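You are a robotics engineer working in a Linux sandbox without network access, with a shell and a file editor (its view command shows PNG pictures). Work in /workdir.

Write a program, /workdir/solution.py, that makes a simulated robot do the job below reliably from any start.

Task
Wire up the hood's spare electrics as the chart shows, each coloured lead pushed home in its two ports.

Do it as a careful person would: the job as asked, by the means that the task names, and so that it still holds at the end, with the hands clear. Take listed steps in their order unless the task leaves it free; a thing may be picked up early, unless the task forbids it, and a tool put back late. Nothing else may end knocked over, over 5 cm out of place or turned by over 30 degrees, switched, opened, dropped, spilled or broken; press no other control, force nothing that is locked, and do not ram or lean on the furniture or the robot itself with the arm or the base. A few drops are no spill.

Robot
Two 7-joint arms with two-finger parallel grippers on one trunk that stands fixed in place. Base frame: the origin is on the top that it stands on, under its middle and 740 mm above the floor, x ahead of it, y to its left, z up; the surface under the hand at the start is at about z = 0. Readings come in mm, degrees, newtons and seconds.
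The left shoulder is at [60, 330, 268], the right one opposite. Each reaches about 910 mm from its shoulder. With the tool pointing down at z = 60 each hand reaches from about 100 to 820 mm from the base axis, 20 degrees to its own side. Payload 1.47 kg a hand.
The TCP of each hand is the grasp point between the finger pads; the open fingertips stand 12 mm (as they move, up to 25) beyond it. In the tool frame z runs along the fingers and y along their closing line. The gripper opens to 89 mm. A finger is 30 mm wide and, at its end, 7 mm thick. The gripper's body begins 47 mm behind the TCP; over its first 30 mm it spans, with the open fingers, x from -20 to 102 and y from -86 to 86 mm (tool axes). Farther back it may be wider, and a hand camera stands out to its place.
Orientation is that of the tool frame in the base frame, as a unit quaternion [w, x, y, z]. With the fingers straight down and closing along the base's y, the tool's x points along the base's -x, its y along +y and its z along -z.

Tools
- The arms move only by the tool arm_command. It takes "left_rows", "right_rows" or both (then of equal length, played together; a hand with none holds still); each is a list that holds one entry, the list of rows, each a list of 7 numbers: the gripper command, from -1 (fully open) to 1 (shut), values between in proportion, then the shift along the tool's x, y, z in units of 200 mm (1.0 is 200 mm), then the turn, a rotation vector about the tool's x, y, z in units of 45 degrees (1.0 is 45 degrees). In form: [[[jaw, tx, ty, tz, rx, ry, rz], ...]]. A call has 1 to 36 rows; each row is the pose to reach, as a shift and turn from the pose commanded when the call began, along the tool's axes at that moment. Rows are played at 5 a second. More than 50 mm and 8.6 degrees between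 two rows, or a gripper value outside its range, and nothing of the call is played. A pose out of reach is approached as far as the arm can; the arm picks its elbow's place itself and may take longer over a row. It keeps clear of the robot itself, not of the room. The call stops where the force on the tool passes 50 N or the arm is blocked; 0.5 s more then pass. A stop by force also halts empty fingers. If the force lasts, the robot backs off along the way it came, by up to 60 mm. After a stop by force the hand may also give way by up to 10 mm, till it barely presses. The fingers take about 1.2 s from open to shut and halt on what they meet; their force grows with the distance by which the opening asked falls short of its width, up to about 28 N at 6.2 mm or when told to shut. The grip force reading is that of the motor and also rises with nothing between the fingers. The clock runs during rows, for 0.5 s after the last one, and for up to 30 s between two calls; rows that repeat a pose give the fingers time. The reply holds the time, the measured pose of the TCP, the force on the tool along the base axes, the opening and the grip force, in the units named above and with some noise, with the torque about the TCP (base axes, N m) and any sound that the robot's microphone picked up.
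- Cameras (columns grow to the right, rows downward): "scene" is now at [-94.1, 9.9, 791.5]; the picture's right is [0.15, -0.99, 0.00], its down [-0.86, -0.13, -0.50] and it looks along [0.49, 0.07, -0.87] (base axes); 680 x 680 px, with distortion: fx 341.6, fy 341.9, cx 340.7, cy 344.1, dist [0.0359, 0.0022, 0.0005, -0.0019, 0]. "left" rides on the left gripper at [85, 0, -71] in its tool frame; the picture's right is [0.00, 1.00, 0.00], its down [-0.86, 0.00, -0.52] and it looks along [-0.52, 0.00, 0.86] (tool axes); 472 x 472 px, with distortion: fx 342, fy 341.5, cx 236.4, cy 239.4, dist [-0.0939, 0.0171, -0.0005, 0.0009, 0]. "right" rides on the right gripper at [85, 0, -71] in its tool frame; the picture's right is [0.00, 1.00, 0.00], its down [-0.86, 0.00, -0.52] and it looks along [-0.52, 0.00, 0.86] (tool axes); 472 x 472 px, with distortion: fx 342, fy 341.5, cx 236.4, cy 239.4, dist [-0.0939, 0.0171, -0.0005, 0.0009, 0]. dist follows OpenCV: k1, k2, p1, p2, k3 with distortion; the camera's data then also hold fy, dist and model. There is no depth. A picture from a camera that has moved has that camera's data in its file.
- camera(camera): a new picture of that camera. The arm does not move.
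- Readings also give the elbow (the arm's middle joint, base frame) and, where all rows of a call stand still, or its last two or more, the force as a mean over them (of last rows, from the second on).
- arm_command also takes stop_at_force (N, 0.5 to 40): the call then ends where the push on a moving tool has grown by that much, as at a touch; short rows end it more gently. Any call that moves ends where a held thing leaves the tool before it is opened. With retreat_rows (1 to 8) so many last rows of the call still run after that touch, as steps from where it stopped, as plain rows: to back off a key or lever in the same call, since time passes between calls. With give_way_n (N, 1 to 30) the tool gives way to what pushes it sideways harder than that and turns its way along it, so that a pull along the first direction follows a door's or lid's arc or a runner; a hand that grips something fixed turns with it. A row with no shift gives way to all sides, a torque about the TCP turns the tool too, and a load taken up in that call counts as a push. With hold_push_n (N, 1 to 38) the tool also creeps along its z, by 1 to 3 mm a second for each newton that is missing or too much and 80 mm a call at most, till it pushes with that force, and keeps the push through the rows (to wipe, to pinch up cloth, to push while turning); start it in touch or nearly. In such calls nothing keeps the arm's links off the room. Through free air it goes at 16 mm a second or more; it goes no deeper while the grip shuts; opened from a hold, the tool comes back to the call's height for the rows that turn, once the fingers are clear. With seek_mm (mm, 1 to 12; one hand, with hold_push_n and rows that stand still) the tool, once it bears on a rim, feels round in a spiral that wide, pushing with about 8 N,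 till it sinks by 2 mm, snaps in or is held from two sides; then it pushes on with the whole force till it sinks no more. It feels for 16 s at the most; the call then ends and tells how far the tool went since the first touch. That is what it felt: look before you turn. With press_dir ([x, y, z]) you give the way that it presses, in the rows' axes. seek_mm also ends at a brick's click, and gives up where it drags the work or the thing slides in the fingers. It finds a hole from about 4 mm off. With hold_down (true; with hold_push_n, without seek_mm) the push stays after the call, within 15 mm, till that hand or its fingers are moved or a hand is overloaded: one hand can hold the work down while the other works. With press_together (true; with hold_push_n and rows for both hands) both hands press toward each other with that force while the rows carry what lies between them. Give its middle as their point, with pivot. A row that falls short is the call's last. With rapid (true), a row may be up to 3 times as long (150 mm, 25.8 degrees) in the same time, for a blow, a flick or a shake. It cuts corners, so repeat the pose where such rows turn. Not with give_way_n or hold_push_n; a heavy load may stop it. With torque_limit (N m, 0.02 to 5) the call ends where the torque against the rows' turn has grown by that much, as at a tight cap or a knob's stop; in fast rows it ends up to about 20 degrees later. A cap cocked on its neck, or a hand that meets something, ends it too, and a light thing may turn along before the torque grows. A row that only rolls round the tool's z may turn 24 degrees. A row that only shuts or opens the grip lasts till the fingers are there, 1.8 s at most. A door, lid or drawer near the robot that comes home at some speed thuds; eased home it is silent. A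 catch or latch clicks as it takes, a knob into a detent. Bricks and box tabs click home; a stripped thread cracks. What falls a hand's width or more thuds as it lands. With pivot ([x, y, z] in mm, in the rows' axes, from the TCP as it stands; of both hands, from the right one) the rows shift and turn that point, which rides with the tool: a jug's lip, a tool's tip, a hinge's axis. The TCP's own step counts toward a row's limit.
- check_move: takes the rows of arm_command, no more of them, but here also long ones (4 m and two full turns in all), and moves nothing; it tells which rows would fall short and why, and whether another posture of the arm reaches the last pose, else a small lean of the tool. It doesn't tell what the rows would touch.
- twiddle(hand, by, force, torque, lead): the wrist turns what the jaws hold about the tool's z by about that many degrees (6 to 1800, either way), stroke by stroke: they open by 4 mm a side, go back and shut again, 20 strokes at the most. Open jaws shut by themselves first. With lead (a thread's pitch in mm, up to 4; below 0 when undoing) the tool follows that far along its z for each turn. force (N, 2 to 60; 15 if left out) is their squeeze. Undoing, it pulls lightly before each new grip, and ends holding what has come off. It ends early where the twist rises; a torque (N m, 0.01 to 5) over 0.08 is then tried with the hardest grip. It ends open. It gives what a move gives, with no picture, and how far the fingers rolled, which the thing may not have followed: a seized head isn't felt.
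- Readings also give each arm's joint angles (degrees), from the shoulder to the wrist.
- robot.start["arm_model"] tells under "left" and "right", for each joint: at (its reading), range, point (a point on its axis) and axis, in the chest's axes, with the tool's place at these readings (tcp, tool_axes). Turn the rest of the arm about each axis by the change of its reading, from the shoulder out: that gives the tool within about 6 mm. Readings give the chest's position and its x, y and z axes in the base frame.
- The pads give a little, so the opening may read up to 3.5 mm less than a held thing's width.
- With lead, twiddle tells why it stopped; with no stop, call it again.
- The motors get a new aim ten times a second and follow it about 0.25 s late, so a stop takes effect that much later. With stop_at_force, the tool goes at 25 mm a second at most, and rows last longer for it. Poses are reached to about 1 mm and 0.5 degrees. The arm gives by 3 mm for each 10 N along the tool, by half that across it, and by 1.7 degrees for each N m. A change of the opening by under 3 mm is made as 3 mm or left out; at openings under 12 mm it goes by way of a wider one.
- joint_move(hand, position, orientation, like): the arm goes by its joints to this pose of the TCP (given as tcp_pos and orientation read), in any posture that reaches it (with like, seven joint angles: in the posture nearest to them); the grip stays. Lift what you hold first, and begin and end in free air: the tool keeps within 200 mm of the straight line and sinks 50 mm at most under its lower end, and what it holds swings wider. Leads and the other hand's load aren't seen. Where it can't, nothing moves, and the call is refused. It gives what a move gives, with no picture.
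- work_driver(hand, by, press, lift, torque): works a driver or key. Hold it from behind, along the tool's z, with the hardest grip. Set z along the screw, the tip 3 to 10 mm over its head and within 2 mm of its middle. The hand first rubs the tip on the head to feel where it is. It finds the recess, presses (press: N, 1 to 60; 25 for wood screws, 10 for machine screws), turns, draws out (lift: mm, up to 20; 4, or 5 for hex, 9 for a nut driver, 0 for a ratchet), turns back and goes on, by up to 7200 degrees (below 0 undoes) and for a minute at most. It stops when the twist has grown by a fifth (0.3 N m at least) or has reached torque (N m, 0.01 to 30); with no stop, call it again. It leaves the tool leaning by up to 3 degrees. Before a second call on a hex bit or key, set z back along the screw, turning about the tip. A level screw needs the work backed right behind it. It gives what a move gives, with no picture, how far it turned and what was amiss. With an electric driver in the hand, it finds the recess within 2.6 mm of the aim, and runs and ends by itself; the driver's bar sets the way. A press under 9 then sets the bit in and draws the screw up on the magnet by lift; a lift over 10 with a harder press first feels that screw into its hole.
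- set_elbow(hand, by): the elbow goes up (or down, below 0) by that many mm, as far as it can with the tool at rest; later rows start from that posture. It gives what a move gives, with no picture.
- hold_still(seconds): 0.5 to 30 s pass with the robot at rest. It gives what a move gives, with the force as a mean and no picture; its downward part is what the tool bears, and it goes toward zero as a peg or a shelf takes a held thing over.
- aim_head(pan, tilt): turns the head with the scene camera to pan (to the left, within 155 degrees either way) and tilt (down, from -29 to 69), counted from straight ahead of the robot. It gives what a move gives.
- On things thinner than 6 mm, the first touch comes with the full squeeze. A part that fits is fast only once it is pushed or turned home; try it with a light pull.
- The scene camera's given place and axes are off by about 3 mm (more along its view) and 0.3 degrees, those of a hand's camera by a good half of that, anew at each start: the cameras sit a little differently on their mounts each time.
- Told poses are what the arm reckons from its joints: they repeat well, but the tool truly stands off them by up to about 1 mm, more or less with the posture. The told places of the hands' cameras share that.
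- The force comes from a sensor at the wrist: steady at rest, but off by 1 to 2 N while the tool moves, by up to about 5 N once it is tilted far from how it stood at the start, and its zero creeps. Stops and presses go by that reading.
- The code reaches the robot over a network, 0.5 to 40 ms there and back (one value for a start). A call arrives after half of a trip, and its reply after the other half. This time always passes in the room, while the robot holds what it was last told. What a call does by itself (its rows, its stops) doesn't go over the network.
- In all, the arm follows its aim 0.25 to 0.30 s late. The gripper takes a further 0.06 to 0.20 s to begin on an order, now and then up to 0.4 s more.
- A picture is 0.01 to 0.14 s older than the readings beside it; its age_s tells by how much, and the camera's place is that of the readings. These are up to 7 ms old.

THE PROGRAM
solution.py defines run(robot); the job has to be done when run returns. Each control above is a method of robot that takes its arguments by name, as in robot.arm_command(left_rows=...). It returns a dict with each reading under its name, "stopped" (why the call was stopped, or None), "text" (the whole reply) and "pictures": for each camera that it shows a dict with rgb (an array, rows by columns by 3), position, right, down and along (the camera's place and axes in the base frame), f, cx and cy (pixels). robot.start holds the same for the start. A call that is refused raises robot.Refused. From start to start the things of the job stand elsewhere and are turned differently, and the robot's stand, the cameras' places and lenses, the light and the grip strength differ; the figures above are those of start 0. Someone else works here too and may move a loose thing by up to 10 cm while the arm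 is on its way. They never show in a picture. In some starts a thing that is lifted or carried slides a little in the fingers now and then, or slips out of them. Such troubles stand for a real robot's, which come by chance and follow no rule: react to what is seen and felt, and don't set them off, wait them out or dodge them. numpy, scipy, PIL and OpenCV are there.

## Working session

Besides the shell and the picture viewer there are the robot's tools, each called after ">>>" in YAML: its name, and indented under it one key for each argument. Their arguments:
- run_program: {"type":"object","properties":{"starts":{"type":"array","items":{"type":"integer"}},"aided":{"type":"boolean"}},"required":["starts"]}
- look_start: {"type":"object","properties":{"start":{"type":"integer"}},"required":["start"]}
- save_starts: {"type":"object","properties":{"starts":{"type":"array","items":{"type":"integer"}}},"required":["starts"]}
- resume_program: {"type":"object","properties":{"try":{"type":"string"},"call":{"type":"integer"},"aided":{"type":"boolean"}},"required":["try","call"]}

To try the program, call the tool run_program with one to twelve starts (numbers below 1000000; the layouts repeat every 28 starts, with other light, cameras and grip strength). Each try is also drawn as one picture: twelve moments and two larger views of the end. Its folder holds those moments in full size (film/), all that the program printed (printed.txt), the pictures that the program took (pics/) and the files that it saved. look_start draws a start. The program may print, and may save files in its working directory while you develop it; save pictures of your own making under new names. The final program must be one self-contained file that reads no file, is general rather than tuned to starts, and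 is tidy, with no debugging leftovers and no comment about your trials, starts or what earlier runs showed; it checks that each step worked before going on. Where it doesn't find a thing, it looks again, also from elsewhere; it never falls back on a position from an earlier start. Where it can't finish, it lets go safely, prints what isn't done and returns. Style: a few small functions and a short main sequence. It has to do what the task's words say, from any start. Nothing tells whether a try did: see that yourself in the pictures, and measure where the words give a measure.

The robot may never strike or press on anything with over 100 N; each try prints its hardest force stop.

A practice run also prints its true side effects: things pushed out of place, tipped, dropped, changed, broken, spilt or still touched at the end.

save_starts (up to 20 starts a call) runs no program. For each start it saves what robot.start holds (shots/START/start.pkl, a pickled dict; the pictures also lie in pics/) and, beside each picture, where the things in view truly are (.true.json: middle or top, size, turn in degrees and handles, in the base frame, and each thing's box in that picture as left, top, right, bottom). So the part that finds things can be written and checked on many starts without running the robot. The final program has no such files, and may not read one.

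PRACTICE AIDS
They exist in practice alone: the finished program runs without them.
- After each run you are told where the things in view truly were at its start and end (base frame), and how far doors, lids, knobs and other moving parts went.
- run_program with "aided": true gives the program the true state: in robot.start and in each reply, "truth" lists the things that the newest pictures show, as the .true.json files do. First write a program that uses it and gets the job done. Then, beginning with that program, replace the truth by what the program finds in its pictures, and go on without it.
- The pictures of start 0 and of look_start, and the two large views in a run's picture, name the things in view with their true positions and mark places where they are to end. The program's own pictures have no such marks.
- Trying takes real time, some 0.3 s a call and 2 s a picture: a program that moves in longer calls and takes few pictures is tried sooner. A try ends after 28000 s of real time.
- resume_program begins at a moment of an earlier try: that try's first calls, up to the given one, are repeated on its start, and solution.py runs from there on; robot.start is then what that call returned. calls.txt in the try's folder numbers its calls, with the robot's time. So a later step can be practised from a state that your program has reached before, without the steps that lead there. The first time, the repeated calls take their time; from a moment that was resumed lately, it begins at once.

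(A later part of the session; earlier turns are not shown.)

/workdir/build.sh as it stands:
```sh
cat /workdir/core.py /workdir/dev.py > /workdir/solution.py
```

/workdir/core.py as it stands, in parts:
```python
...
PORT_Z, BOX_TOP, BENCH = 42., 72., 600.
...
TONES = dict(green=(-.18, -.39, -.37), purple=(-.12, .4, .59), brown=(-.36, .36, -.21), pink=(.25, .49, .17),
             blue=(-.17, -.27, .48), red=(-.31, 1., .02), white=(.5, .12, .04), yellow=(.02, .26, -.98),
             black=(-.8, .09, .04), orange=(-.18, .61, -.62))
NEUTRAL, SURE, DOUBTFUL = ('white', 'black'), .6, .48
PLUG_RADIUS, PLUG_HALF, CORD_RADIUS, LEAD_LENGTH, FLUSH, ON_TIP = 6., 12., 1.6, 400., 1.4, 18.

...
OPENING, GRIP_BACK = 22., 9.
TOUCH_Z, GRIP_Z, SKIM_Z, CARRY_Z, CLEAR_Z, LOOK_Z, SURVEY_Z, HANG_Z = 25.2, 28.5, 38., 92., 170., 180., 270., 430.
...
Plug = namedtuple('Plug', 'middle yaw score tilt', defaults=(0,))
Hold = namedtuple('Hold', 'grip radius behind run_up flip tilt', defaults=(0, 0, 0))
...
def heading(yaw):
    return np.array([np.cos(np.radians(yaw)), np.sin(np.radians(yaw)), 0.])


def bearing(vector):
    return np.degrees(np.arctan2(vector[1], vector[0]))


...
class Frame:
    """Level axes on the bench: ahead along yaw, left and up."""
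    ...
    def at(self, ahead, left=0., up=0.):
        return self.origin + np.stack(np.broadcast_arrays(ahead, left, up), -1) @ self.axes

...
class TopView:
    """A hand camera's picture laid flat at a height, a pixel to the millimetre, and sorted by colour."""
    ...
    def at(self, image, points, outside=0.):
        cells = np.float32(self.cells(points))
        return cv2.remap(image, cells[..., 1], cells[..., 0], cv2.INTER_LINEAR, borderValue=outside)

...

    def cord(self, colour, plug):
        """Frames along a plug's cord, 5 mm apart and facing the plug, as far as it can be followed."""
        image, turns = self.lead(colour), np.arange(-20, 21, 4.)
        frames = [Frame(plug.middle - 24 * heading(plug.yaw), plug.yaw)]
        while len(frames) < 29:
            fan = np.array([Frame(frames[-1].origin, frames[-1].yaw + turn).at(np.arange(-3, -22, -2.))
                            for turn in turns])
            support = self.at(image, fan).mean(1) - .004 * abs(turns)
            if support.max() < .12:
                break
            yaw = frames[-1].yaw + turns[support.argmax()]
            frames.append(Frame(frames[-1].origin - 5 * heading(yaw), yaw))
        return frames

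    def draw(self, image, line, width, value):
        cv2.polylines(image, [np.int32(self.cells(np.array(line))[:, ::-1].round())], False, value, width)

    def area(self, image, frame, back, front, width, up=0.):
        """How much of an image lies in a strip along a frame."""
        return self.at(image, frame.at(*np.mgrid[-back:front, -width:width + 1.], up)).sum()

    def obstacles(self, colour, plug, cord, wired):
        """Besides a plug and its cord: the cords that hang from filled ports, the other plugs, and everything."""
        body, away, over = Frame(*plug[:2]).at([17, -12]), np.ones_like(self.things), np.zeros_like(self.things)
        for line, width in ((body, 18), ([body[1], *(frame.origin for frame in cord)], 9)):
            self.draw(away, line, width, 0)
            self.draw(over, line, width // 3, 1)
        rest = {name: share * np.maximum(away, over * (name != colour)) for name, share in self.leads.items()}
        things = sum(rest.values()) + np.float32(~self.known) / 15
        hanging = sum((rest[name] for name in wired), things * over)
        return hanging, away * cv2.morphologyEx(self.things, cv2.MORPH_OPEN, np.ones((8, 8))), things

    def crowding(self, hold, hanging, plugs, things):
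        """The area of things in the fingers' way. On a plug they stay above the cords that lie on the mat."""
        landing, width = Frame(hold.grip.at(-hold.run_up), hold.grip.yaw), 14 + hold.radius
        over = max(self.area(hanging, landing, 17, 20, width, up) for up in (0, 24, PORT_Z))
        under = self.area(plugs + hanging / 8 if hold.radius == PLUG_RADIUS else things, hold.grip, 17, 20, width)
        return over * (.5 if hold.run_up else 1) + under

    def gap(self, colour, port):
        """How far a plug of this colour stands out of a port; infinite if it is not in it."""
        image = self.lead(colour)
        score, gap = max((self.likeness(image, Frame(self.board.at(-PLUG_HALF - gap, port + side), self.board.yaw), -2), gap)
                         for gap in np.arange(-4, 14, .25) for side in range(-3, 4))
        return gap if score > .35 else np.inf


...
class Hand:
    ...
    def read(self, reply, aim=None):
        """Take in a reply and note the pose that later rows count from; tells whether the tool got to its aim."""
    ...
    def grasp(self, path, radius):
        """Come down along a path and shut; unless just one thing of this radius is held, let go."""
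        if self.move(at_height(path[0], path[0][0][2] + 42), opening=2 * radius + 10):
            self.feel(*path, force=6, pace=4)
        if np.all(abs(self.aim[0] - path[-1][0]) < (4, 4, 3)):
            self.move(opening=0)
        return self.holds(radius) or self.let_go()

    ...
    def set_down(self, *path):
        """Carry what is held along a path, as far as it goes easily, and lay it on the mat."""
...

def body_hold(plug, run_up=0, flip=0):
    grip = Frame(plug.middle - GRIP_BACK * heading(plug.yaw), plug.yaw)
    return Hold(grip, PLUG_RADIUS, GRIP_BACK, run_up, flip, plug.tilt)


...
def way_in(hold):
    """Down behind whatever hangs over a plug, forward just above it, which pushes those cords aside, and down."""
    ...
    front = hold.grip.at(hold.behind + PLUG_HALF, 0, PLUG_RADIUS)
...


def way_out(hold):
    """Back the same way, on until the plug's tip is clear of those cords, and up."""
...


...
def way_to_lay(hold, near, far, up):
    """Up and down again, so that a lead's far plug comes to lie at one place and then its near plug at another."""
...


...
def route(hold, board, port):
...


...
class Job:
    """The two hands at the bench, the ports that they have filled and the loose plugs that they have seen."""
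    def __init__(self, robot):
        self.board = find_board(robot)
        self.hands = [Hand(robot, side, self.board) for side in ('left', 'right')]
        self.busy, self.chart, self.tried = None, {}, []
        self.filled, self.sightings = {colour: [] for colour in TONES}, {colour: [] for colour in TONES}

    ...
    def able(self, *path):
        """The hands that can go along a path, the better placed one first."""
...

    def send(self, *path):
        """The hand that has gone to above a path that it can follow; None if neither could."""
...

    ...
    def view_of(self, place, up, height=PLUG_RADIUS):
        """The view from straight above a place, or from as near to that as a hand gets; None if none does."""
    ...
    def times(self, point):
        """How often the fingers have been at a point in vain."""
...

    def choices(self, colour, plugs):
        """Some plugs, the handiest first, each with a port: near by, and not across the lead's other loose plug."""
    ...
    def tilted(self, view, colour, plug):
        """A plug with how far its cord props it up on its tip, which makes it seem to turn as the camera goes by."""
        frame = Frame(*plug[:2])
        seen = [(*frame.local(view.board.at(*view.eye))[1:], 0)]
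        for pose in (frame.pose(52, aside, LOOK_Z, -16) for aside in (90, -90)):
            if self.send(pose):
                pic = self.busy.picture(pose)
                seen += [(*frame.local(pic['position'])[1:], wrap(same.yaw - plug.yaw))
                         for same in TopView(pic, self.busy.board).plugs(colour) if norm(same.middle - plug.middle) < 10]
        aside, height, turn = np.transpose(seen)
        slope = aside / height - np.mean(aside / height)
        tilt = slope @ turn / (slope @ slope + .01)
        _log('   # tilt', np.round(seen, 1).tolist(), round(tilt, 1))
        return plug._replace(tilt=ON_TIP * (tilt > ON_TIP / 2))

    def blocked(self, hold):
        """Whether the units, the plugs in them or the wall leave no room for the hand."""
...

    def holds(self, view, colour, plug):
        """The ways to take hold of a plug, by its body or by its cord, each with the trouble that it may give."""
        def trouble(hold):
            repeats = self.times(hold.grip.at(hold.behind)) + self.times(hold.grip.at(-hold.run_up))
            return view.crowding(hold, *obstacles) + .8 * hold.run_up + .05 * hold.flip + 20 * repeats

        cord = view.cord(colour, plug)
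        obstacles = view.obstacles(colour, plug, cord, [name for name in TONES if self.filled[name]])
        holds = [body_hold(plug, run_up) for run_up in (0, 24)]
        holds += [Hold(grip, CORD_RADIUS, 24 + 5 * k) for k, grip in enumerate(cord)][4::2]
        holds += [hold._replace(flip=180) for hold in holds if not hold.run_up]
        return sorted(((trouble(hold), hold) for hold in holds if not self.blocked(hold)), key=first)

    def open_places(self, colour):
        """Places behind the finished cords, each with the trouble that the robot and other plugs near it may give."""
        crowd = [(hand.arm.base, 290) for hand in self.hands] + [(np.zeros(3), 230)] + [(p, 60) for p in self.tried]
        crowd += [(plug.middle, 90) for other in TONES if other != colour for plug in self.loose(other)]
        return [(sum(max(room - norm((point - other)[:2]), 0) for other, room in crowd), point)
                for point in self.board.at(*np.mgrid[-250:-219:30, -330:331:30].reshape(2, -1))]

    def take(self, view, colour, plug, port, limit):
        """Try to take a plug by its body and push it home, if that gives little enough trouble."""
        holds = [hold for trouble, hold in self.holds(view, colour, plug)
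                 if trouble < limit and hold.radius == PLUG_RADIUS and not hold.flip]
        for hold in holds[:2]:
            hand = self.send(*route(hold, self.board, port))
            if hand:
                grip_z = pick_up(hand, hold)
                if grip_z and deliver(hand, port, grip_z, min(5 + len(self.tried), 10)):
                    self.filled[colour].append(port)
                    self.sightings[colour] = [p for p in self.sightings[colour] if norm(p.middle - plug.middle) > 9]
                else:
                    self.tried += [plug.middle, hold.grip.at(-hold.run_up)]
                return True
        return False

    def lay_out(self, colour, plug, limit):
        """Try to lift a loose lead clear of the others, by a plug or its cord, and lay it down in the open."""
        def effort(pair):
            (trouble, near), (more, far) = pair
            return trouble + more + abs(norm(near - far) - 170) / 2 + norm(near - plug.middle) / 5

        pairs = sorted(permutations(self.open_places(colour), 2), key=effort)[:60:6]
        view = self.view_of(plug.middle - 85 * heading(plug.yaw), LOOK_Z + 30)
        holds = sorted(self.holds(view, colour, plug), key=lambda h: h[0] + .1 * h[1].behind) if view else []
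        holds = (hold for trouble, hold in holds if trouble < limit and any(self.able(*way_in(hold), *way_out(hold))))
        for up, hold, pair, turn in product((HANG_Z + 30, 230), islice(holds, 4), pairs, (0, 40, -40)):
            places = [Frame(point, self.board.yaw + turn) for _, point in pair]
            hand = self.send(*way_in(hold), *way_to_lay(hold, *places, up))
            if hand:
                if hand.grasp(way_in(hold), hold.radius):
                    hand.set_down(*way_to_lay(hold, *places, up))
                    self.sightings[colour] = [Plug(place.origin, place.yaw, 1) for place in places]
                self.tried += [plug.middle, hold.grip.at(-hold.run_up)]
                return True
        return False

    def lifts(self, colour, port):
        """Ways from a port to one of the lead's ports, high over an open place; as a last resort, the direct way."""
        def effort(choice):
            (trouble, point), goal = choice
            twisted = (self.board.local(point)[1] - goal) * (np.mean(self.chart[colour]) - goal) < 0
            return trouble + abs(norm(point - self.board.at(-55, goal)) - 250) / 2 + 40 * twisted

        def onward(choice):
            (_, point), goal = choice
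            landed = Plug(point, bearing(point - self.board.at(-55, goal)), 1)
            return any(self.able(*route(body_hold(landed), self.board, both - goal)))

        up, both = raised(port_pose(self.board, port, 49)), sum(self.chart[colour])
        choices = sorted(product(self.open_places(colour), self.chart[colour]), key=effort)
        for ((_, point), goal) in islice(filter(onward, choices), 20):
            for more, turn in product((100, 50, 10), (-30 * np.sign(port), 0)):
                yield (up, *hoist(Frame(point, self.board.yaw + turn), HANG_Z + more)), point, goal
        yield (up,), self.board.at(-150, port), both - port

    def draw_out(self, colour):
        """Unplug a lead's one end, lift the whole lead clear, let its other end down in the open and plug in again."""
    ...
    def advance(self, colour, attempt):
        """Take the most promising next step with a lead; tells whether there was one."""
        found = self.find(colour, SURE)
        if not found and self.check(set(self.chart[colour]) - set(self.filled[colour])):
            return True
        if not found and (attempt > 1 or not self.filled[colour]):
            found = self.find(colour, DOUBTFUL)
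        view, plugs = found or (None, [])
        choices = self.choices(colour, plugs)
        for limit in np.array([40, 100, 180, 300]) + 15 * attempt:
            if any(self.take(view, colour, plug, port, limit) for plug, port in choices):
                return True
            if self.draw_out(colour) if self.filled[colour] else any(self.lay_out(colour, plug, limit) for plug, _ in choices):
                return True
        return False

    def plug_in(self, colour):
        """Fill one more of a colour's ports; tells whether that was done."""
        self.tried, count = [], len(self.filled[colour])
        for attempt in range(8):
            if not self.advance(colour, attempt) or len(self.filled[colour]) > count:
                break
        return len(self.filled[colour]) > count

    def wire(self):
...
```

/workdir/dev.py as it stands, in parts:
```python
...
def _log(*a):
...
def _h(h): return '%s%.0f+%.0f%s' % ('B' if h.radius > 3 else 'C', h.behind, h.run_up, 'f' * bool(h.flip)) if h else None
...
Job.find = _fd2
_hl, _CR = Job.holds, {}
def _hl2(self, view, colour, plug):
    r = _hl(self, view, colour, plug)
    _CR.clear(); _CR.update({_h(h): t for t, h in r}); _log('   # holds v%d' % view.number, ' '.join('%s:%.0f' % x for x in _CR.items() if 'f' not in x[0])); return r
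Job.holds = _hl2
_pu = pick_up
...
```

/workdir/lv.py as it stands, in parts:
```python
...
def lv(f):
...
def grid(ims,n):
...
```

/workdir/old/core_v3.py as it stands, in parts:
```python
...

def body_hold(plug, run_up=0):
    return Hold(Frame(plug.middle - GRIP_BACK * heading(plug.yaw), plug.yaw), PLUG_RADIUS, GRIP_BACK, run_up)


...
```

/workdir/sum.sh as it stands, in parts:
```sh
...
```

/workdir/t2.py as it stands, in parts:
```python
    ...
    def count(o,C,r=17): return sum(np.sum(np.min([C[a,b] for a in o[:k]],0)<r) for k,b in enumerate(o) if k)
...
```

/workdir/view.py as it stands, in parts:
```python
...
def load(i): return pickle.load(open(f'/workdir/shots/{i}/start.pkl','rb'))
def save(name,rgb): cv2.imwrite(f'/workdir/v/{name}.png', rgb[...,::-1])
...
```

```bash
cd /workdir && python - <<'EOF'
s=open('core.py').read()
def rep(a,b,n=1):
    global s
    assert s.count(a)==n,(a,s.count(a)); s=s.replace(a,b)
def cut(a,b,new):
    global s
    i=s.index(a); j=s.index(b,i); s=s[:i]+new+s[j:]
rep("""        tilt = slope @ turn / (slope @ slope + .01)
        _log('   # tilt', np.round(seen, 1).tolist(), round(tilt, 1))
        return plug._replace(tilt=ON_TIP * (tilt > ON_TIP / 2))
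""","""        return plug._replace(tilt=np.clip(slope @ turn / (slope @ slope + .02), 0, ON_TIP))
""")
rep("1.4, 18.","1.4, 19.")
cut("    def cord(self, colour, plug):","    def draw(self",'''    def stretches(self, colour):
        """Frames along a colour's cord, wherever it lies fairly straight and in plain sight."""
        cells = np.argwhere(self.leads[colour] > .4)
        for cell in cells[::40]:
            near = cells[norm(cells - cell, axis=1) < 15]
            (thin, long), axes = np.linalg.eigh(np.cov(near.T, bias=True))
            if thin < 4 and long > 55:
                yield Frame(self.board.at(*(self.corner + near.mean(0))), self.board.yaw + bearing(axes[:, 1]))

''')
cut("    def obstacles(self","    def gap(self",'''    def crowding(self, colour, hold, wired):
        """The area of other things in the fingers' way. On a plug they stay above the cords that lie on the mat."""
        on_plug, away, over = hold.radius == PLUG_RADIUS, np.ones_like(self.things), np.zeros_like(self.things)
        for ends, width in [([-45, 23], 9)] + [([-3, 26], 18)] * on_plug:
            self.draw(away, hold.grip.at(ends), width, 0)
            self.draw(over, hold.grip.at(ends), width // 3, 1)
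        rest = {name: share * np.maximum(away, over * (name != colour)) for name, share in self.leads.items()}
        things = sum(rest.values()) + np.float32(~self.known) / 15
        hanging = sum((rest[name] for name in wired), things * over)
        plugs = away * cv2.morphologyEx(self.things, cv2.MORPH_OPEN, np.ones((8, 8)))
        landing, width = Frame(hold.grip.at(-hold.run_up), hold.grip.yaw), 14 + hold.radius
        above = max(self.area(hanging, landing, 17, 20, width, up) for up in (0, 24, PORT_Z))
        below = self.area(plugs + hanging / 8 if on_plug else things, hold.grip, 17, 20, width)
        return above * (.5 if hold.run_up else 1) + below

''')
open('core.py','w').write(s)
EOF
cat > t20.py <<'EOF'
# old vs new crowding for the body holds that were really rated
import sys,glob,re,importlib.util,pickle,cv2,numpy as np
import core as N
sp=importlib.util.spec_from_file_location('o','old/core_v7.py'); O=importlib.util.module_from_spec(sp); sp.loader.exec_module(O)
rows=[]
for d in sorted(glob.glob('runs/020_start*'))[:12]:
    L=open(d+'/log.txt').read().split('\n'); wired=set(); col=None
    for l in L:
        if l.startswith('> plug_in'): col=l.split()[-1]
        if re.match(r'push-?\d+\+',l): wired.add(col)
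        m=re.match(r'find v(\d+)',l)
        if m:
            pic,o,y,a=pickle.load(open(f'{d}/view{int(m[1]):03d}.pkl','rb')); pic['rgb']=cv2.imdecode(pic['rgb'],1)
            V=N.TopView(pic,N.Frame(o,y),*a)
            for p in V.plugs(col)[:2]:
                ob=O.TopView.obstacles(V,col,p,O.TopView.cord(V,col,p),list(wired))
                for r in (0,24):
                    h=N.body_hold(p,r); rows.append((d[-3:],int(m[1]),col,r,O.TopView.crowding(V,h,*ob),V.crowding(col,h,list(wired))))
a=np.array([r[4:] for r in rows]); print(len(a),np.percentile(a[:,1]-a[:,0],[1,10,50,90,99]).round(1))
print([(r[:4],round(r[4]),round(r[5])) for r in rows if abs(r[4]-r[5])>8 and min(r[4:])<100])
EOF
time python t20.py
```

```text
1070 [-4.8 -0.   0.   1.3 11.3]
[(('174', 30, 'white', 24), 1, 21), (('174', 31, 'white', 24), 2, 12), (('176', 9, 'blue', 24), 0, 16), (('176', 18, 'pink', 24), 0, 13), (('176', 47, 'yellow', 24), 1, 10), (('176', 54, 'red', 24), 49, 60), (('179', 29, 'yellow', 24), 62, 71), (('182', 29, 'black', 24), 97, 84), (('183', 4, 'pink', 24), 0, 16), (('183', 4, 'pink', 24), 80, 101), (('183', 11, 'purple', 24), 3, 13), (('183', 18, 'white', 24), 2, 10), (('183', 32, 'black', 24), 19, 27), (('188', 14, 'blue', 24), 0, 13), (('188', 29, 'white', 24), 36, 46), (('191', 7, 'blue', 24), 0, 12), (('191', 9, 'brown', 24), 0, 31), (('193', 15, 'blue', 24), 72, 96), (('193', 23, 'black', 24), 92, 70), (('193', 26, 'black', 24), 25, 34), (('195', 8, 'brown', 24), 0, 41), (('195', 10, 'purple', 24), 79, 91), (('195', 30, 'black', 24), 1, 10)]
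real	2m13.218s
user	2m10.242s
sys	0m3.191s
```

```bash
cd /workdir && grep -hE "^v[0-9]+ (B|C|none)" runs/019_start*/log.txt runs/020_start*/log.txt | sed -E 's/^v[0-9]+ //; s/->.*//' | tr '\n' ' '; echo; grep -hE "^LAY" runs/019_start*/log.txt runs/020_start*/log.txt | sed 's/#.*//' | sort | uniq -c | sort -rn | head; sh sum.sh runs/020_start182 1500 | grep -i black | cut -c1-1500
```

```text
none C134+0:5 C114+0:1 none none none none none none none none C124+0:101 C154+0:10 none none none C94+0:2 C124+0:1 C64+0:1 C64+0:4 C64+0:19 C114+0:1 C134+0:3 C124+0:1 C104+0:1 C54+0:1 C44+0:1 none none none none none none none none C104+0:1 C44+0:1 none C44+0:25 C74+0:1 C44+0:2 none none C54+0:141 none C44+0:26 C54+0:3 C134+0:1 C154+0:11 C144+0:3 none none none none none none none none none none none none none none none none none none none none C54+0:1 C74+0:1 none none none C154+0:85 C54+0:1 C94+0:2 C84+0:1 
     39 LAY40
      6 LAY55
      6 LAY100
      5 LAY80
      5 LAY180
      4 LAY300
      2 LAY70
      2 LAY120
      2 LAY115
      1 LAY85
>order (white yellow black red orange) 
> black v25 ((-73,-271 y-65 s0.61)) LAY40#396 rgrasp-#406 v26 C144+0:3->(F(-220,-0 y0) F(-220,180 y0) 460) v29 ((-76,-264 y99 s0.62)) LAY55#425 v30 none LAY115#429 v31 none B9+24:136 rgrasp-#437 v35 ((-69,-273 y-63 s0.65)) LAY70#467 v36 none LAY130#471 v37 none LAY210#475 v38 none B9+0:264 rgrasp-#483 v39 ((-70,-272 y-66 s0.62)) LAY85#491 v40 none LAY145#495 v41 none LAY225#499 v42 none B9+24:283 rgrasp-#507 v44 ((-117,-199 y134 s0.64)) LAY100#520 v45 none LAY160#524 v46 none LAY240#528 v47 none LAY360#532 v48 none FAILED 
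>order (black) 
> black v60 ((-60,-291 y94 s0.64)) LAY40#662 v61 none LAY100#666 v62 none LAY180#670 v63 none LAY300#674 v64 none FAILED
>order (black) 
> black v72 ((-60,-290 y95 s0.65)) LAY40#727 v73 none LAY100#731 v74 none LAY180#735 v75 none LAY300#739 v76 none FAILED
```

```bash
cd /workdir && python - <<'EOF'
s=open('core.py').read()
def rep(a,b,n=1):
    global s
    assert s.count(a)==n,(a,s.count(a)); s=s.replace(a,b)
def cut(a,b,new):
    global s
    i=s.index(a); j=s.index(b,i); s=s[:i]+new+s[j:]
rep("def body_hold(plug, run_up=0, flip=0):","def body_hold(plug, run_up=0):")
rep('''    return Hold(grip, PLUG_RADIUS, GRIP_BACK, run_up, flip, plug.tilt)
''','''    return Hold(grip, PLUG_RADIUS, GRIP_BACK, run_up, tilt=plug.tilt)


def cord_holds(view, colour, plugs):
    """Holds on a cord that face the nearest of its plugs, with the tool either way round."""
    for grip in view.stretches(colour):
        way = min((plug.middle - grip.origin for plug in plugs), key=norm)
        grip = Frame(grip.origin, grip.yaw + 180 * (way @ grip.axes[0] < 0))
        yield from (Hold(grip, CORD_RADIUS, norm(way), flip=flip) for flip in (0, 180) if norm(way) > 42)
''')
cut("    def holds(self, view, colour, plug):","    def open_places",'''    def rate(self, view, colour, holds):
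        """Those holds for which there is room, each with the trouble that it may give."""
        def trouble(hold):
            repeats = self.times(hold.grip.origin) + self.times(hold.grip.at(-hold.run_up))
            return view.crowding(colour, hold, wired) + .8 * hold.run_up + .05 * hold.flip + 20 * repeats

        wired = [name for name in TONES if self.filled[name]]
        return [(trouble(hold), hold) for hold in holds if not self.blocked(hold)]

''')
rep('''        holds = [hold for trouble, hold in self.holds(view, colour, plug)
                 if trouble < limit and hold.radius == PLUG_RADIUS and not hold.flip]
        for hold in holds[:2]:
            hand = self.send(*route(hold, self.board, port))
''','''        for trouble, hold in sorted(self.rate(view, colour, [body_hold(plug), body_hold(plug, 24)]), key=first):
            hand = trouble < limit and self.send(*route(hold, self.board, port))
''')
cut("    def lay_out(self","    def lifts(",'''    def lay_out(self, colour, plugs, limit):
        """Try to lift a loose lead by its cord, clear of the others, and lay it down in the open."""
        def effort(pair):
            (trouble, near), (more, far) = pair
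            return trouble + more + abs(norm(near - far) - 170) / 2 + norm(near - middle) / 5

        middle, holds = plugs[0].middle, []
        for place in (middle - 85 * heading(plugs[0].yaw), middle - 170 * self.board.axes[0]):
            view = None if holds else self.view_of(place, LOOK_Z + 30, CORD_RADIUS)
            holds += [(trouble + .1 * hold.behind, hold)
                      for trouble, hold in (self.rate(view, colour, cord_holds(view, colour, plugs)) if view else ())
                      if trouble < limit and any(self.able(*way_in(hold), *way_out(hold)))]
        pairs = sorted(permutations(self.open_places(colour), 2), key=effort)[:60:6]
        for up, (_, hold), pair, turn in product((HANG_Z + 30, 230), sorted(holds, key=first)[:4], pairs, (0, 40, -40)):
            places = [Frame(point, self.board.yaw + turn) for _, point in pair]
            hand = self.send(*way_in(hold), *way_to_lay(hold, *places, up))
            if hand:
                if hand.grasp(way_in(hold), CORD_RADIUS):
                    hand.set_down(*way_to_lay(hold, *places, up))
                    self.sightings[colour] = [Plug(place.origin, place.yaw, 1) for place in places]
                self.tried += [middle, hold.grip.origin]
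                return True
        return False

''')
open('core.py','w').write(s)
EOF
cat > t21.py <<'EOF'
import sys,glob,re,time
from lv import *
ims=[]; n=0
for d in sorted(glob.glob('runs/019_start*')+glob.glob('runs/020_start*')):
    L=open(d+'/log.txt').read().split('\n'); filled={c:[] for c in TONES}; col=None; seen=set()
    for l in L:
        if l.startswith('> plug_in'): col=l.split()[-1]
        m=re.match(r'push(-?\d+)\+',l)
        if m: filled[col].append(int(m[1]))
        m=re.match(r'find v(\d+) \(Plug\((-?\d+),(-?\d+) y(-?\d+)',l)
        if m: P=list(map(float,m.groups()[1:]))
        m=re.match(r'v(\d+) (none|C\S+)',l)
        if m and (col,round(P[0]/10),round(P[1]/10)) not in seen:
            seen.add((col,round(P[0]/10),round(P[1]/10)))
            V=lv(f'{d}/view{int(m[1]):03d}.pkl'); B=V.board
            J=Job.__new__(Job); J.board,J.filled,J.tried=B,filled,[]
            t=time.time(); H=J.rate(V,col,cord_holds(V,col,[Plug(B.at(*P[:2]),B.yaw+P[2],1)])); H.sort(key=lambda h:h[0]+.1*h[1].behind)
            print(d[-3:],col,m[1],m[2][:12],'|',' '.join('C%.0f%s:%.0f'%(h.behind,'f'*(h.flip>0),t) for t,h in H[:5]),len(H),'%.1fs'%(time.time()-t))
            if m[2]=='none' and d[-3:] in sys.argv[1:]:
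                ims+=draw(V,1.2,[h.grip.at(*np.array([(-15,-8),(15,-8),(22,0),(15,8),(-15,8)]).T) for t,h in H if t<40 and not h.flip],both=False,title=d[-3:]+col+m[1])
if ims: save('a',grid(ims[:9],3))
EOF
python t21.py 182 152 154 195
```

```text
145 pink 10 none | C78:2 C82:2 C95:6 C78f:11 C82f:11 20 0.0s
148 red 28 C114+0:1->(F | C146:2 C154:2 C154:2 C113:7 C146f:11 30 0.1s
152 green 12 none | C187:83 C57:103 C57:103 C187f:92 C57f:112 68 0.1s
152 green 17 none | C43:54 C43f:63 C134:76 C134f:85 C64:106 62 0.1s
152 green 20 none | C142:87 C142f:96 C65:115 C66:118 C65f:124 62 0.1s
152 green 23 none | C60:106 C60f:115 C64:124 C184:117 C64f:133 64 0.1s
154 yellow 18 C154+0:10->( | C133:1 C147:1 C153:1 C151:2 C158:2 62 0.1s
154 black 30 none | C143:72 C144:76 C172:78 C143f:81 C163:79 28 0.0s
154 black 44 none | C85:21 C85f:30 C162:70 C163:70 C166:71 40 0.1s
154 red 71 C124+0:1->(F | C63:2 C56:7 C124:1 C132:1 C145:1 39 0.1s
161 brown 17 C64+0:1->(F( | C67:1 C79:1 C63:3 C87:1 C92:1 48 0.1s
161 orange 48 C64+0:4->(F( | C64:3 C60:4 C58:4 C77:3 C84:3 37 0.1s
162 green 16 C64+0:19->(F | C58:35 C69:39 C58f:44 C69f:48 C55:55 52 0.1s
162 black 29 C114+0:1->(F | C99:1 C112:1 C88:4 C121:1 C126:1 48 0.1s
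166 black 22 C134+0:3->(F | C75:9 C140:3 C147:3 C155:3 C160:3 42 0.1s
174 brown 8 C124+0:1->(F | C126:1 C129:1 C137:1 C147:1 C155:1 34 0.1s
176 blue 7 C104+0:1->(F | C57:1 C72:1 C82:1 C92:1 C105:1 56 0.1s
176 brown 11 C54+0:1->(F( | C72:1 C77:1 C81:1 C83:1 C88:1 52 0.1s
176 pink 16 C44+0:1->(F( | C48:1 C49:1 C53:1 C43:2 C60:1 62 0.1s
176 green 20 none | C49:1 C49:1 C54:1 C61:1 C63:1 64 0.2s
176 yellow 35 C104+0:1->(F | C96:1 C88:2 C104:1 C112:1 C117:1 36 0.1s
176 yellow 38 C44+0:1->(F( | C50:1 C86:1 C89:1 C93:1 C101:1 50 0.1s
176 orange 58 none | C66:22 C66f:31 C111:29 C111f:38 C130:39 28 0.0s
179 pink 15 C74+0:1->(F( | C48:1 C57:1 C66:1 C76:1 C81:1 54 0.1s
179 red 35 C44+0:2->(F( | C45:2 C72:2 C77:2 C84:1 C82:2 37 0.1s
180 green 12 none | C48:7 C48f:16 C186:84 C187:88 C186f:93 68 0.1s
180 green 20 none | C130:62 C49:73 C130f:71 C49f:82 C123:87 52 0.1s
180 black 31 C54+0:3->(F( | C66:3 C78:2 C84:2 C91:2 C97:2 44 0.1s
182 pink 8 C134+0:1->(F | C122:2 C133:1 C132:2 C137:1 C142:1 26 0.0s
182 yellow 21 C154+0:11->( | C126:3 C146:1 C140:2 C142:2 C151:2 58 0.1s
182 black 26 C144+0:3->(F | C136:3 C142:3 C136:4 C150:2 C148:3 34 0.1s
182 black 30 none | C54:461 C55:463 C54f:470 C55f:472 4 0.0s
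182 black 45 none | C50:3 C47:8 C51:9 C50f:12 C47f:17 8 0.0s
182 black 61 none |  0 0.0s
184 purple 38 C54+0:1->(F( | C54:2 C66:1 C72:1 C76:1 C81:1 48 0.1s
188 blue 12 C74+0:1->(F( | C79:0 C81:1 C82:1 C95:0 C103:1 56 0.1s
195 purple 11 none | C162:85 C162f:94 C105:111 C165:107 C105f:120 36 0.0s
195 purple 14 none | C158:53 C158f:62 C151:99 C163:103 C151f:108 36 0.1s
195 black 29 C54+0:1->(F( | C55:1 C43:3 C61:1 C57:2 C67:1 36 0.1s
195 yellow 33 C94+0:2->(F( | C83:1 C90:1 C103:1 C110:1 C110:1 50 0.1s
```

```bash
cd /workdir && sed -i 's/if t<40 and not h.flip/if t<90 and not h.flip/' t21.py && python t21.py 182 152 154 195 180 >/dev/null; echo ok
```

```text
ok
```

View /workdir/v/a.png

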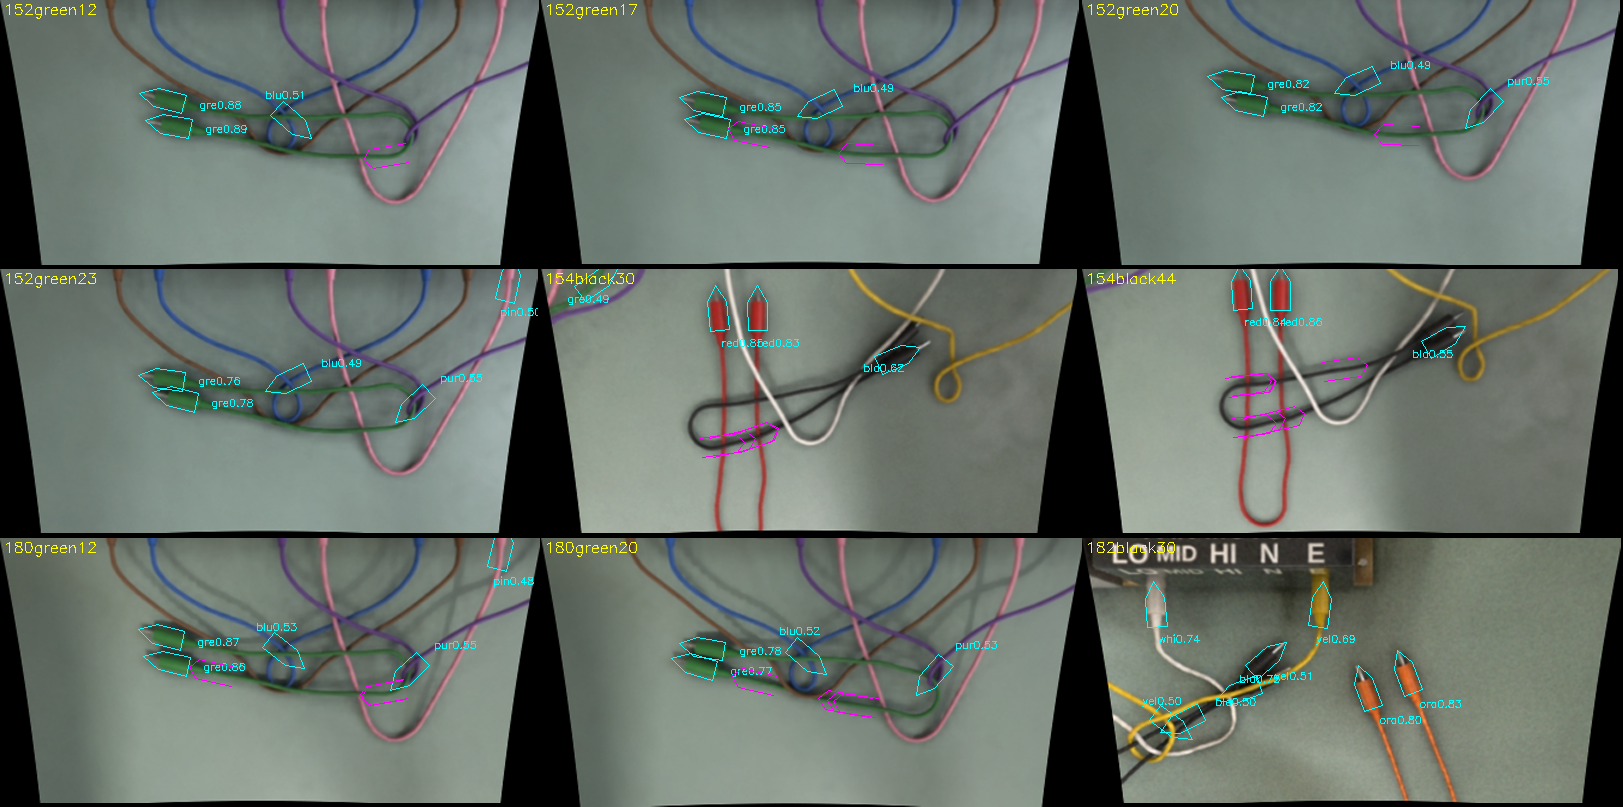

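```bash
cd /workdir && python - <<'EOF'
s=open('core.py').read()
def rep(a,b,n=1):
    global s
    assert s.count(a)==n,(a,s.count(a)); s=s.replace(a,b)
rep('''        choices = self.choices(colour, plugs)
        for limit in np.array([40, 100, 180, 300]) + 15 * attempt:
            if any(self.take(view, colour, plug, port, limit) for plug, port in choices):
                return True
            if self.draw_out(colour) if self.filled[colour] else any(self.lay_out(colour, plug, limit) for plug, _ in choices):
                return True
''','''        if colour in self.awkward:
            plugs = [self.tilted(view, colour, plug) for plug in plugs]
        for limit in np.array([40, 100, 180, 300]) + 15 * attempt:
            if any(self.take(view, colour, plug, port, limit) for plug, port in self.choices(colour, plugs)):
                return True
            if self.draw_out(colour) if self.filled[colour] else plugs and self.lay_out(colour, plugs, limit):
                return True
''')
rep('''len(self.filled[colour]) > count:
                break
''','''len(self.filled[colour]) > count:
                break
            self.awkward.add(colour)
''')
rep("self.busy, self.chart, self.tried = None, {}, []","self.busy, self.chart, self.tried, self.awkward = None, {}, [], set()")
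open('core.py','w').write(s)
s=open('dev.py').read()
rep('''_hl, _CR = Job.holds, {}
def _hl2(self, view, colour, plug):
    r = _hl(self, view, colour, plug)
    _CR.clear(); _CR.update({_h(h): t for t, h in r}); _log('   # holds v%d' % view.number, ' '.join('%s:%.0f' % x for x in _CR.items() if 'f' not in x[0])); return r
Job.holds = _hl2''','''_hl, _CR = Job.rate, {}
def _hl2(self, view, colour, holds):
    r = _hl(self, view, colour, holds)
    _CR.clear(); _CR.update({_h(h): t for t, h in sorted(r, key=first)[::-1]}); _log('   # holds v%d' % view.number, ' '.join('%s:%.0f' % x for x in sorted(_CR.items(), key=lambda x: x[1])[:12] if 'f' not in x[0])); return r
Job.rate = _hl2
_tl = Job.tilted
def _tl2(self, view, colour, plug):
    r = _tl(self, view, colour, plug); _log(('TILT%.0f' if r.tilt > 4 else '   # tilt %.1f') % r.tilt); return r
Job.tilted = _tl2''')
open('dev.py','w').write(s)
EOF
sh build.sh; cat mock.py | head -70
```

```text
# kinematic mock: python mock.py START  -> /tmp/mock/log.txt
import os,sys,json,pickle,numpy as np,cv2
from view import load
i=int(sys.argv[1]); src=open('core.py').read()+open('dev.py').read()
BS=pickle.load(open('boards.pkl','rb')); T=json.load(open(f'shots/{i}/pics/000_scene.true.json'))['things']
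os.makedirs(f'/tmp/mock{i}',exist_ok=True); os.chdir(f'/tmp/mock{i}')
exec(compile(src,'sol','exec'))
B=Frame(*BS[i%28]); rng=np.random.default_rng(i)
CH=dict(blue=[330,135],brown=[360,105],pink=[205,75],green=[300,45],purple=[235,15],orange=[-15,-235],white=[-45,-205],black=[-75,-295],red=[-105,-265],yellow=[-135,-325])
match_chart=lambda p,b:CH; _mp=lambda b,p,t:(B,1); _fb=lambda r:B; camera_error=lambda *a:np.zeros(3)
P=[dict(c=t['name'].split()[0],p=np.array(t['centre'])-heading(t['yaw']-90),y=t['yaw']-90,port=None) for t in T if 'plug' in t['name']]
for k,c in enumerate(list(TONES)[5:]):
    a=rng.uniform(-160,-42)
    for d in (0,36): P.append(dict(c=c,p=B.at(a,-10-78*k-d,6),y=B.yaw+rng.uniform(-15,15),port=None))
RAT=1.1*np.exp(np.array(list(TONES.values()))@np.linalg.inv([[1/3,1,0],[1/3,-1,-1],[1/3,0,1]]))-.1
COL={c:np.clip(r*MAT,0,255).tolist() for c,r in zip(TONES,RAT)}
class R:
    class Refused(Exception): pass
    def __init__(s):
        s.start=load(i); s.t=0; s.S={}; s.held=None
        for d in ('left','right'):
            A=Arm(s.start['arm_model'][d],s.start['chest position']); q=np.radians(s.start[d+'_joint angles']); s.S[d]=dict(A=A,q=q,pose=A.pose(q),w=88.8)
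    def reply(s,text=''):
        r=dict(text=text,stopped=None,clock=s.t)
        for d,h in s.S.items():
            r.update({d+'_tcp_pos':h['pose'][0].tolist(),d+'_orientation':np.roll(h['pose'][1].as_quat(),1).tolist(),d+'_joint angles':np.degrees(h['q']).tolist(),d+'_gripper_width':h['w'],d+'_wrist_force':[0,0,0],d+'_elbow':h['A'].forward(h['q'])[2][3].tolist()})
        return r
    def check_move(s,**k):
        assert len(next(iter(k.values()))[0])<=36; return dict(text='every row is in reach')
    def joint_move(s,hand,position,orientation,like):
        h=s.S[hand]; h['q']=np.radians(like); h['pose']=np.array(position),Rotation.from_quat(np.roll(orientation,-1)); s.t+=2.5; return s.reply()
    def arm_command(s,**k):
        d='left' if 'left_rows' in k else 'right'; h=s.S[d]; rows=np.array(k[d+'_rows'][0]); p0,r0=h['pose']; text=''
        assert len(rows)<=36 and norm(np.diff(np.vstack([np.zeros(7),rows])[:,1:4],axis=0),axis=1).max()*200<50
        poses=[(p0+r0.apply(r[1:4]*200),r0*Rotation.from_rotvec(r[4:]*45,degrees=True)) for r in rows]
        q=h['A'].follow(h['q'],poses)
        if not q: return s.reply('fell short; the commanded pose')
        h['q']=q[-1]; h['pose']=poses[-1]; s.t+=.5+len(rows)*.2; w=44.7*(1-rows[-1,0]); F=Frame(poses[-1][0],bearing(poses[-1][1].apply((-1,0,0))))
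        if w<1 and not s.held:
            h['w']=0
            for x in P:
                l=F.local(x['p'])
                if abs(l[1])<6 and -5<l[0]<140 and abs(poses[-1][0][2]-22-x['p'][2])<8 and rng.random()>.15: s.held=x,l[0]; h['w']=12 if l[0]<25 else 2.8; break
        elif w>1:
            if s.held and s.held[0]['port'] is None: s.held[0]['p'][2]=6
            s.held=None; h['w']=w
        if s.held:
            x=s.held[0]; x['p']=F.at(s.held[1],0,poses[-1][0][2]-22); x['y']=F.yaw; l=B.local(x['p'])
            if l[0]>-12 and l[2]>30 and rng.random()>-1:
                x['port']=PORTS[abs(PORTS-l[1]).argmin()]; x['p']=B.at(-12-3*(rng.random()<.1),x['port'],42); text='heard: snap'
            if l[0]<-30: x['port']=None
            if l[0]>-12 and l[2]>30: h['pose']=B.at(-18,l[1],poses[-1][0][2]),poses[-1][1]; text+=' commanded pose'
        return s.reply(text)
    def camera(s,camera):
        p,r=s.S[camera]['pose']; pic=dict(s.start['pictures'][camera],position=p+r.apply((85,0,-71)),right=r.apply((0,1,0)),down=r.apply((-.857,0,-.515)),along=r.apply((-.515,0,.857)))
        im=np.zeros((472,472,3),np.uint8)+np.uint8(MAT)
        for x in sorted(P,key=lambda x:x['p'][2]):
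            F=Frame(x['p'],x['y']); z=x['p'][2]
            for pts in (F.at(*np.array([(12,6),(-12,6),(-13,4.3),(-24,2),(-24,-2),(-13,-4.3),(-12,-6),(12,-6)]).T,z),): cv2.fillPoly(im,[np.int32(project(pic,pts)*8)],COL[x['c']],shift=3)
            end=F.at(-160,0,2) if x['port'] is None else B.at(-140,np.mean(CH[x['c']]),20)
            cv2.polylines(im,[np.int32(project(pic,np.linspace(F.at(-24 if x['port'] is None else -45,0,z),end,9))*8)],False,COL[x['c']],3,shift=3)
            cv2.polylines(im,[np.int32(project(pic,F.at([-24,-45],0,z))*8)],False,COL[x['c']],3,shift=3)
        return dict(pictures={camera:dict(pic,rgb=cv2.blur(im,(2,2)))})
cv2.setNumThreads(1); run(R())
```

```bash
cd /workdir && (timeout 550 python mock.py 8 > /tmp/m8.txt 2>&1 & timeout 550 python mock.py 14 > /tmp/m14.txt 2>&1; wait); cat /tmp/m8.txt /tmp/m14.txt; sh sum.sh /tmp/mock8 400 | head -30; grep -c "tilt" /tmp/mock8/log.txt /tmp/mock14/log.txt
```

```text
Not wired: green
All leads are wired and checked.
 
>order (purple blue brown pink green) 
> purple v3 ((-68,308 y-21) (-81,275 y-21 s0.88)) rgrasp+ push235+ 
> purple v4 ((-68,308 y-21)) DRAW#67 rgrasp+ push15+ ->((-220,-180 y0 s1)) v9 ((-68,308 y-21)) lgrasp+ push235+ 
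> blue v11 ((-65,104 y11) (-59,68 y11 s0.91)) lgrasp-#135 v12 ((-59,68 y11) (-65,104 y11 s0.91)) B9+0:33 lgrasp-#164 v17 ((-65,104 y11) (-59,68 y11 s0.91)) LAY70#191 rgrasp+ v22 C65+0:0->(F(-250,-180 y-40) F(-220,-330 y-40) 460) v23 ((-231,-195 y-39)) rgrasp+ push135+ 
> blue v30 ((-65,104 y12)) lgrasp+ push330+ 
> brown v33 ((-103,204 y6) (-101,169 y3 s0.86)) LAY40#292 rgrasp+ v34 C55+0:0->(F(-250,-180 y-40) F(-220,-330 y-40) 460) v35 ((-239,-189 y-39)) rgrasp+ push105+ 
> brown v42 ((-104,204 y6)) DRAW#372 rgrasp+ push105+ ->((-220,-210 y0 s1)) v49 ((-104,204 y6)) DRAW#421 rgrasp+ push105+ ->((-250,-180 y0 s1)) v56 ((-104,204 y6)) DRAW#468 rgrasp+ push360+ ->((-220,60 y0 s1)) v63 ((-103,204 y6)) B9+24:73 lgrasp+ push105+ 
> pink v66 ((-143,93 y-12) (-149,128 y-8 s0.88)) B9+0:18 lgrasp+ push75+ 
> pink v67 ((-149,128 y-8)) B9+24:21 lgrasp+ push205+ 
> green v68 ((-76,418 y-15) (-85,383 y-14 s0.91)) lgrasp+ push300+ 
> green v69 ((-76,418 y-15)) DRAW#599 rgrasp+ push300+ ->((-220,60 y0 s1)) v74 ((-76,417 y-15)) DRAW#648 rgrasp-#655 rgrasp+ push300+ ->((-220,120 y0 s1)) v80 ((-76,417 y-15)) DRAW#707 rgrasp+ push300+ ->((-220,-0 y0 s1)) v86 ((-76,417 y-15)) DRAW#758 rgrasp+ push300+ ->((-220,60 y0 s1)) v92 ((-76,417 y-15)) DRAW#809 rgrasp+ push300+ ->((-250,90 y0 s1)) v98 ((-76,417 y-15)) DRAW#860 rgrasp+ push30
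>order (white black yellow red orange) 
> white v114 ((-67,-88 y11) (-66,-123 y-3 s0.90)) rgrasp+ push-45+ 
> white v115 ((-66,-124 y-4)) rgrasp+ push-205+ 
> black v116 ((-103,-244 y-8) (-103,-280 y-7 s0.83)) rgrasp+ push-295+ 
> black v117 ((-103,-243 y-7 s0.79)) B9+24:27 rgrasp+ push-75+ 
> yellow v118 ((-108,-202 y-12) (-109,-166 y-4 s0.77)) LAY40#1079 rgrasp+ v119 C61+0:1->(F(-220,-180 y0) F(-250,-330 y0) 460) v121 ((-200,-180 y0)) rgrasp+ push-135+ 
> yellow v125 ((-109,-166 y-4 s0.78)) DRAW#1153 rgrasp-#1157 rgrasp+ push-135+ ->((-250,-300 y0 s1)) v132 ((-109,-166 y-4 s0.78)) DRAW#1210 rgrasp+ push-325+ ->((-250,-180 y0 s1)) v139 ((-109,-166 y-5 s0.78)) B9+24:62 rgrasp-#1269 v142 ((-108,-166 y-5 s0.77)) DRAW#1288 rgrasp+ push-135+ ->((-250,-240 y0 s1)) v149 ((-108,-166 y-5 s0.76)) DRAW#1341 rgrasp-#1345 rgrasp+ push-135+ ->((-250,-330 y0 s1)
> red v159 ((-121,-46 y-5) (-121,-10 y14 s0.85)) rgrasp+ push-105+ 
> red v160 ((-121,-10 y15)) rgrasp+ push-265+ 
> orange v161 ((-138,-358 y10) (-138,-322 y-9 s0.84)) rgrasp+ push-235+ 
> orange v162 ((-138,-358 y9)) rgrasp+ push-15+ 
> check -1.5 -1.5 -1.5 -2.25 -0.5 -1.5 -2.25 -1.5 -0.5 -2.25 -1.5 inf -1.5 -1.5 -1.25 -1.5 -1.5 -1.25 -0.5 -1.5 
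>order (green) 
> green v169 ((-76,418 y-14)) DRAW#1533 rgrasp+ push300+ ->((-220,60 y0 s1)) v175 ((-76,417 y-15)) DRAW#1582 rgrasp+ push300+ ->((-220,120 y0 s1)) v181 ((-76,417 y-15)) DRAW#1633 rgrasp+ push300+ ->((-220,-0 y0 s1)) v187 ((-76,417 y-15)) DRAW#1684 rgrasp+ push300+ ->((-220,60 y0 s1)) v193 ((-76,417 y-15)) DRAW#1735 rgrasp+ push300+ ->((-250,90 y0 s1)) v199 ((-76,417 y-15)) DRAW#1786 rgrasp+ push30
>order ()
> check -1.5 -1.5 -1.5 -2.25 -0.5 -1.5 -2.25 -1.5 -0.5 -2.25 -1.5 inf -1.5 -1.5 -1.25 -1.5 -1.5 -1.25 -0.5 -1.5 
>order (green) 
> green v219 ((-76,418 y-14)) DRAW#1946 rgrasp+ push300+ ->((-220,60 y0 s1)) v225 ((-76,417 y-15)) DRAW#1995 rgrasp+ push300+ ->((-220,120 y0 s1)) v231 ((-76,417 y-15)) DRAW#2046 rgrasp+ push300+ ->((-220,-0 y0 s1)) v237 ((-76,417 y-15)) DRAW#2097 rgrasp+ push300+ ->((-220,60 y0 s1)) v243 ((-76,417 y-15)) DRAW#2148 rgrasp+ push300+ ->((-250,90 y0 s1)) v249 ((-76,417 y-15)) DRAW#2199 rgrasp+ push30
/tmp/mock8/log.txt:42
/tmp/mock14/log.txt:32
```

```bash
cd /workdir && cp core.py old/core_v8.py && sh build.sh
```

```text
(no output)
```

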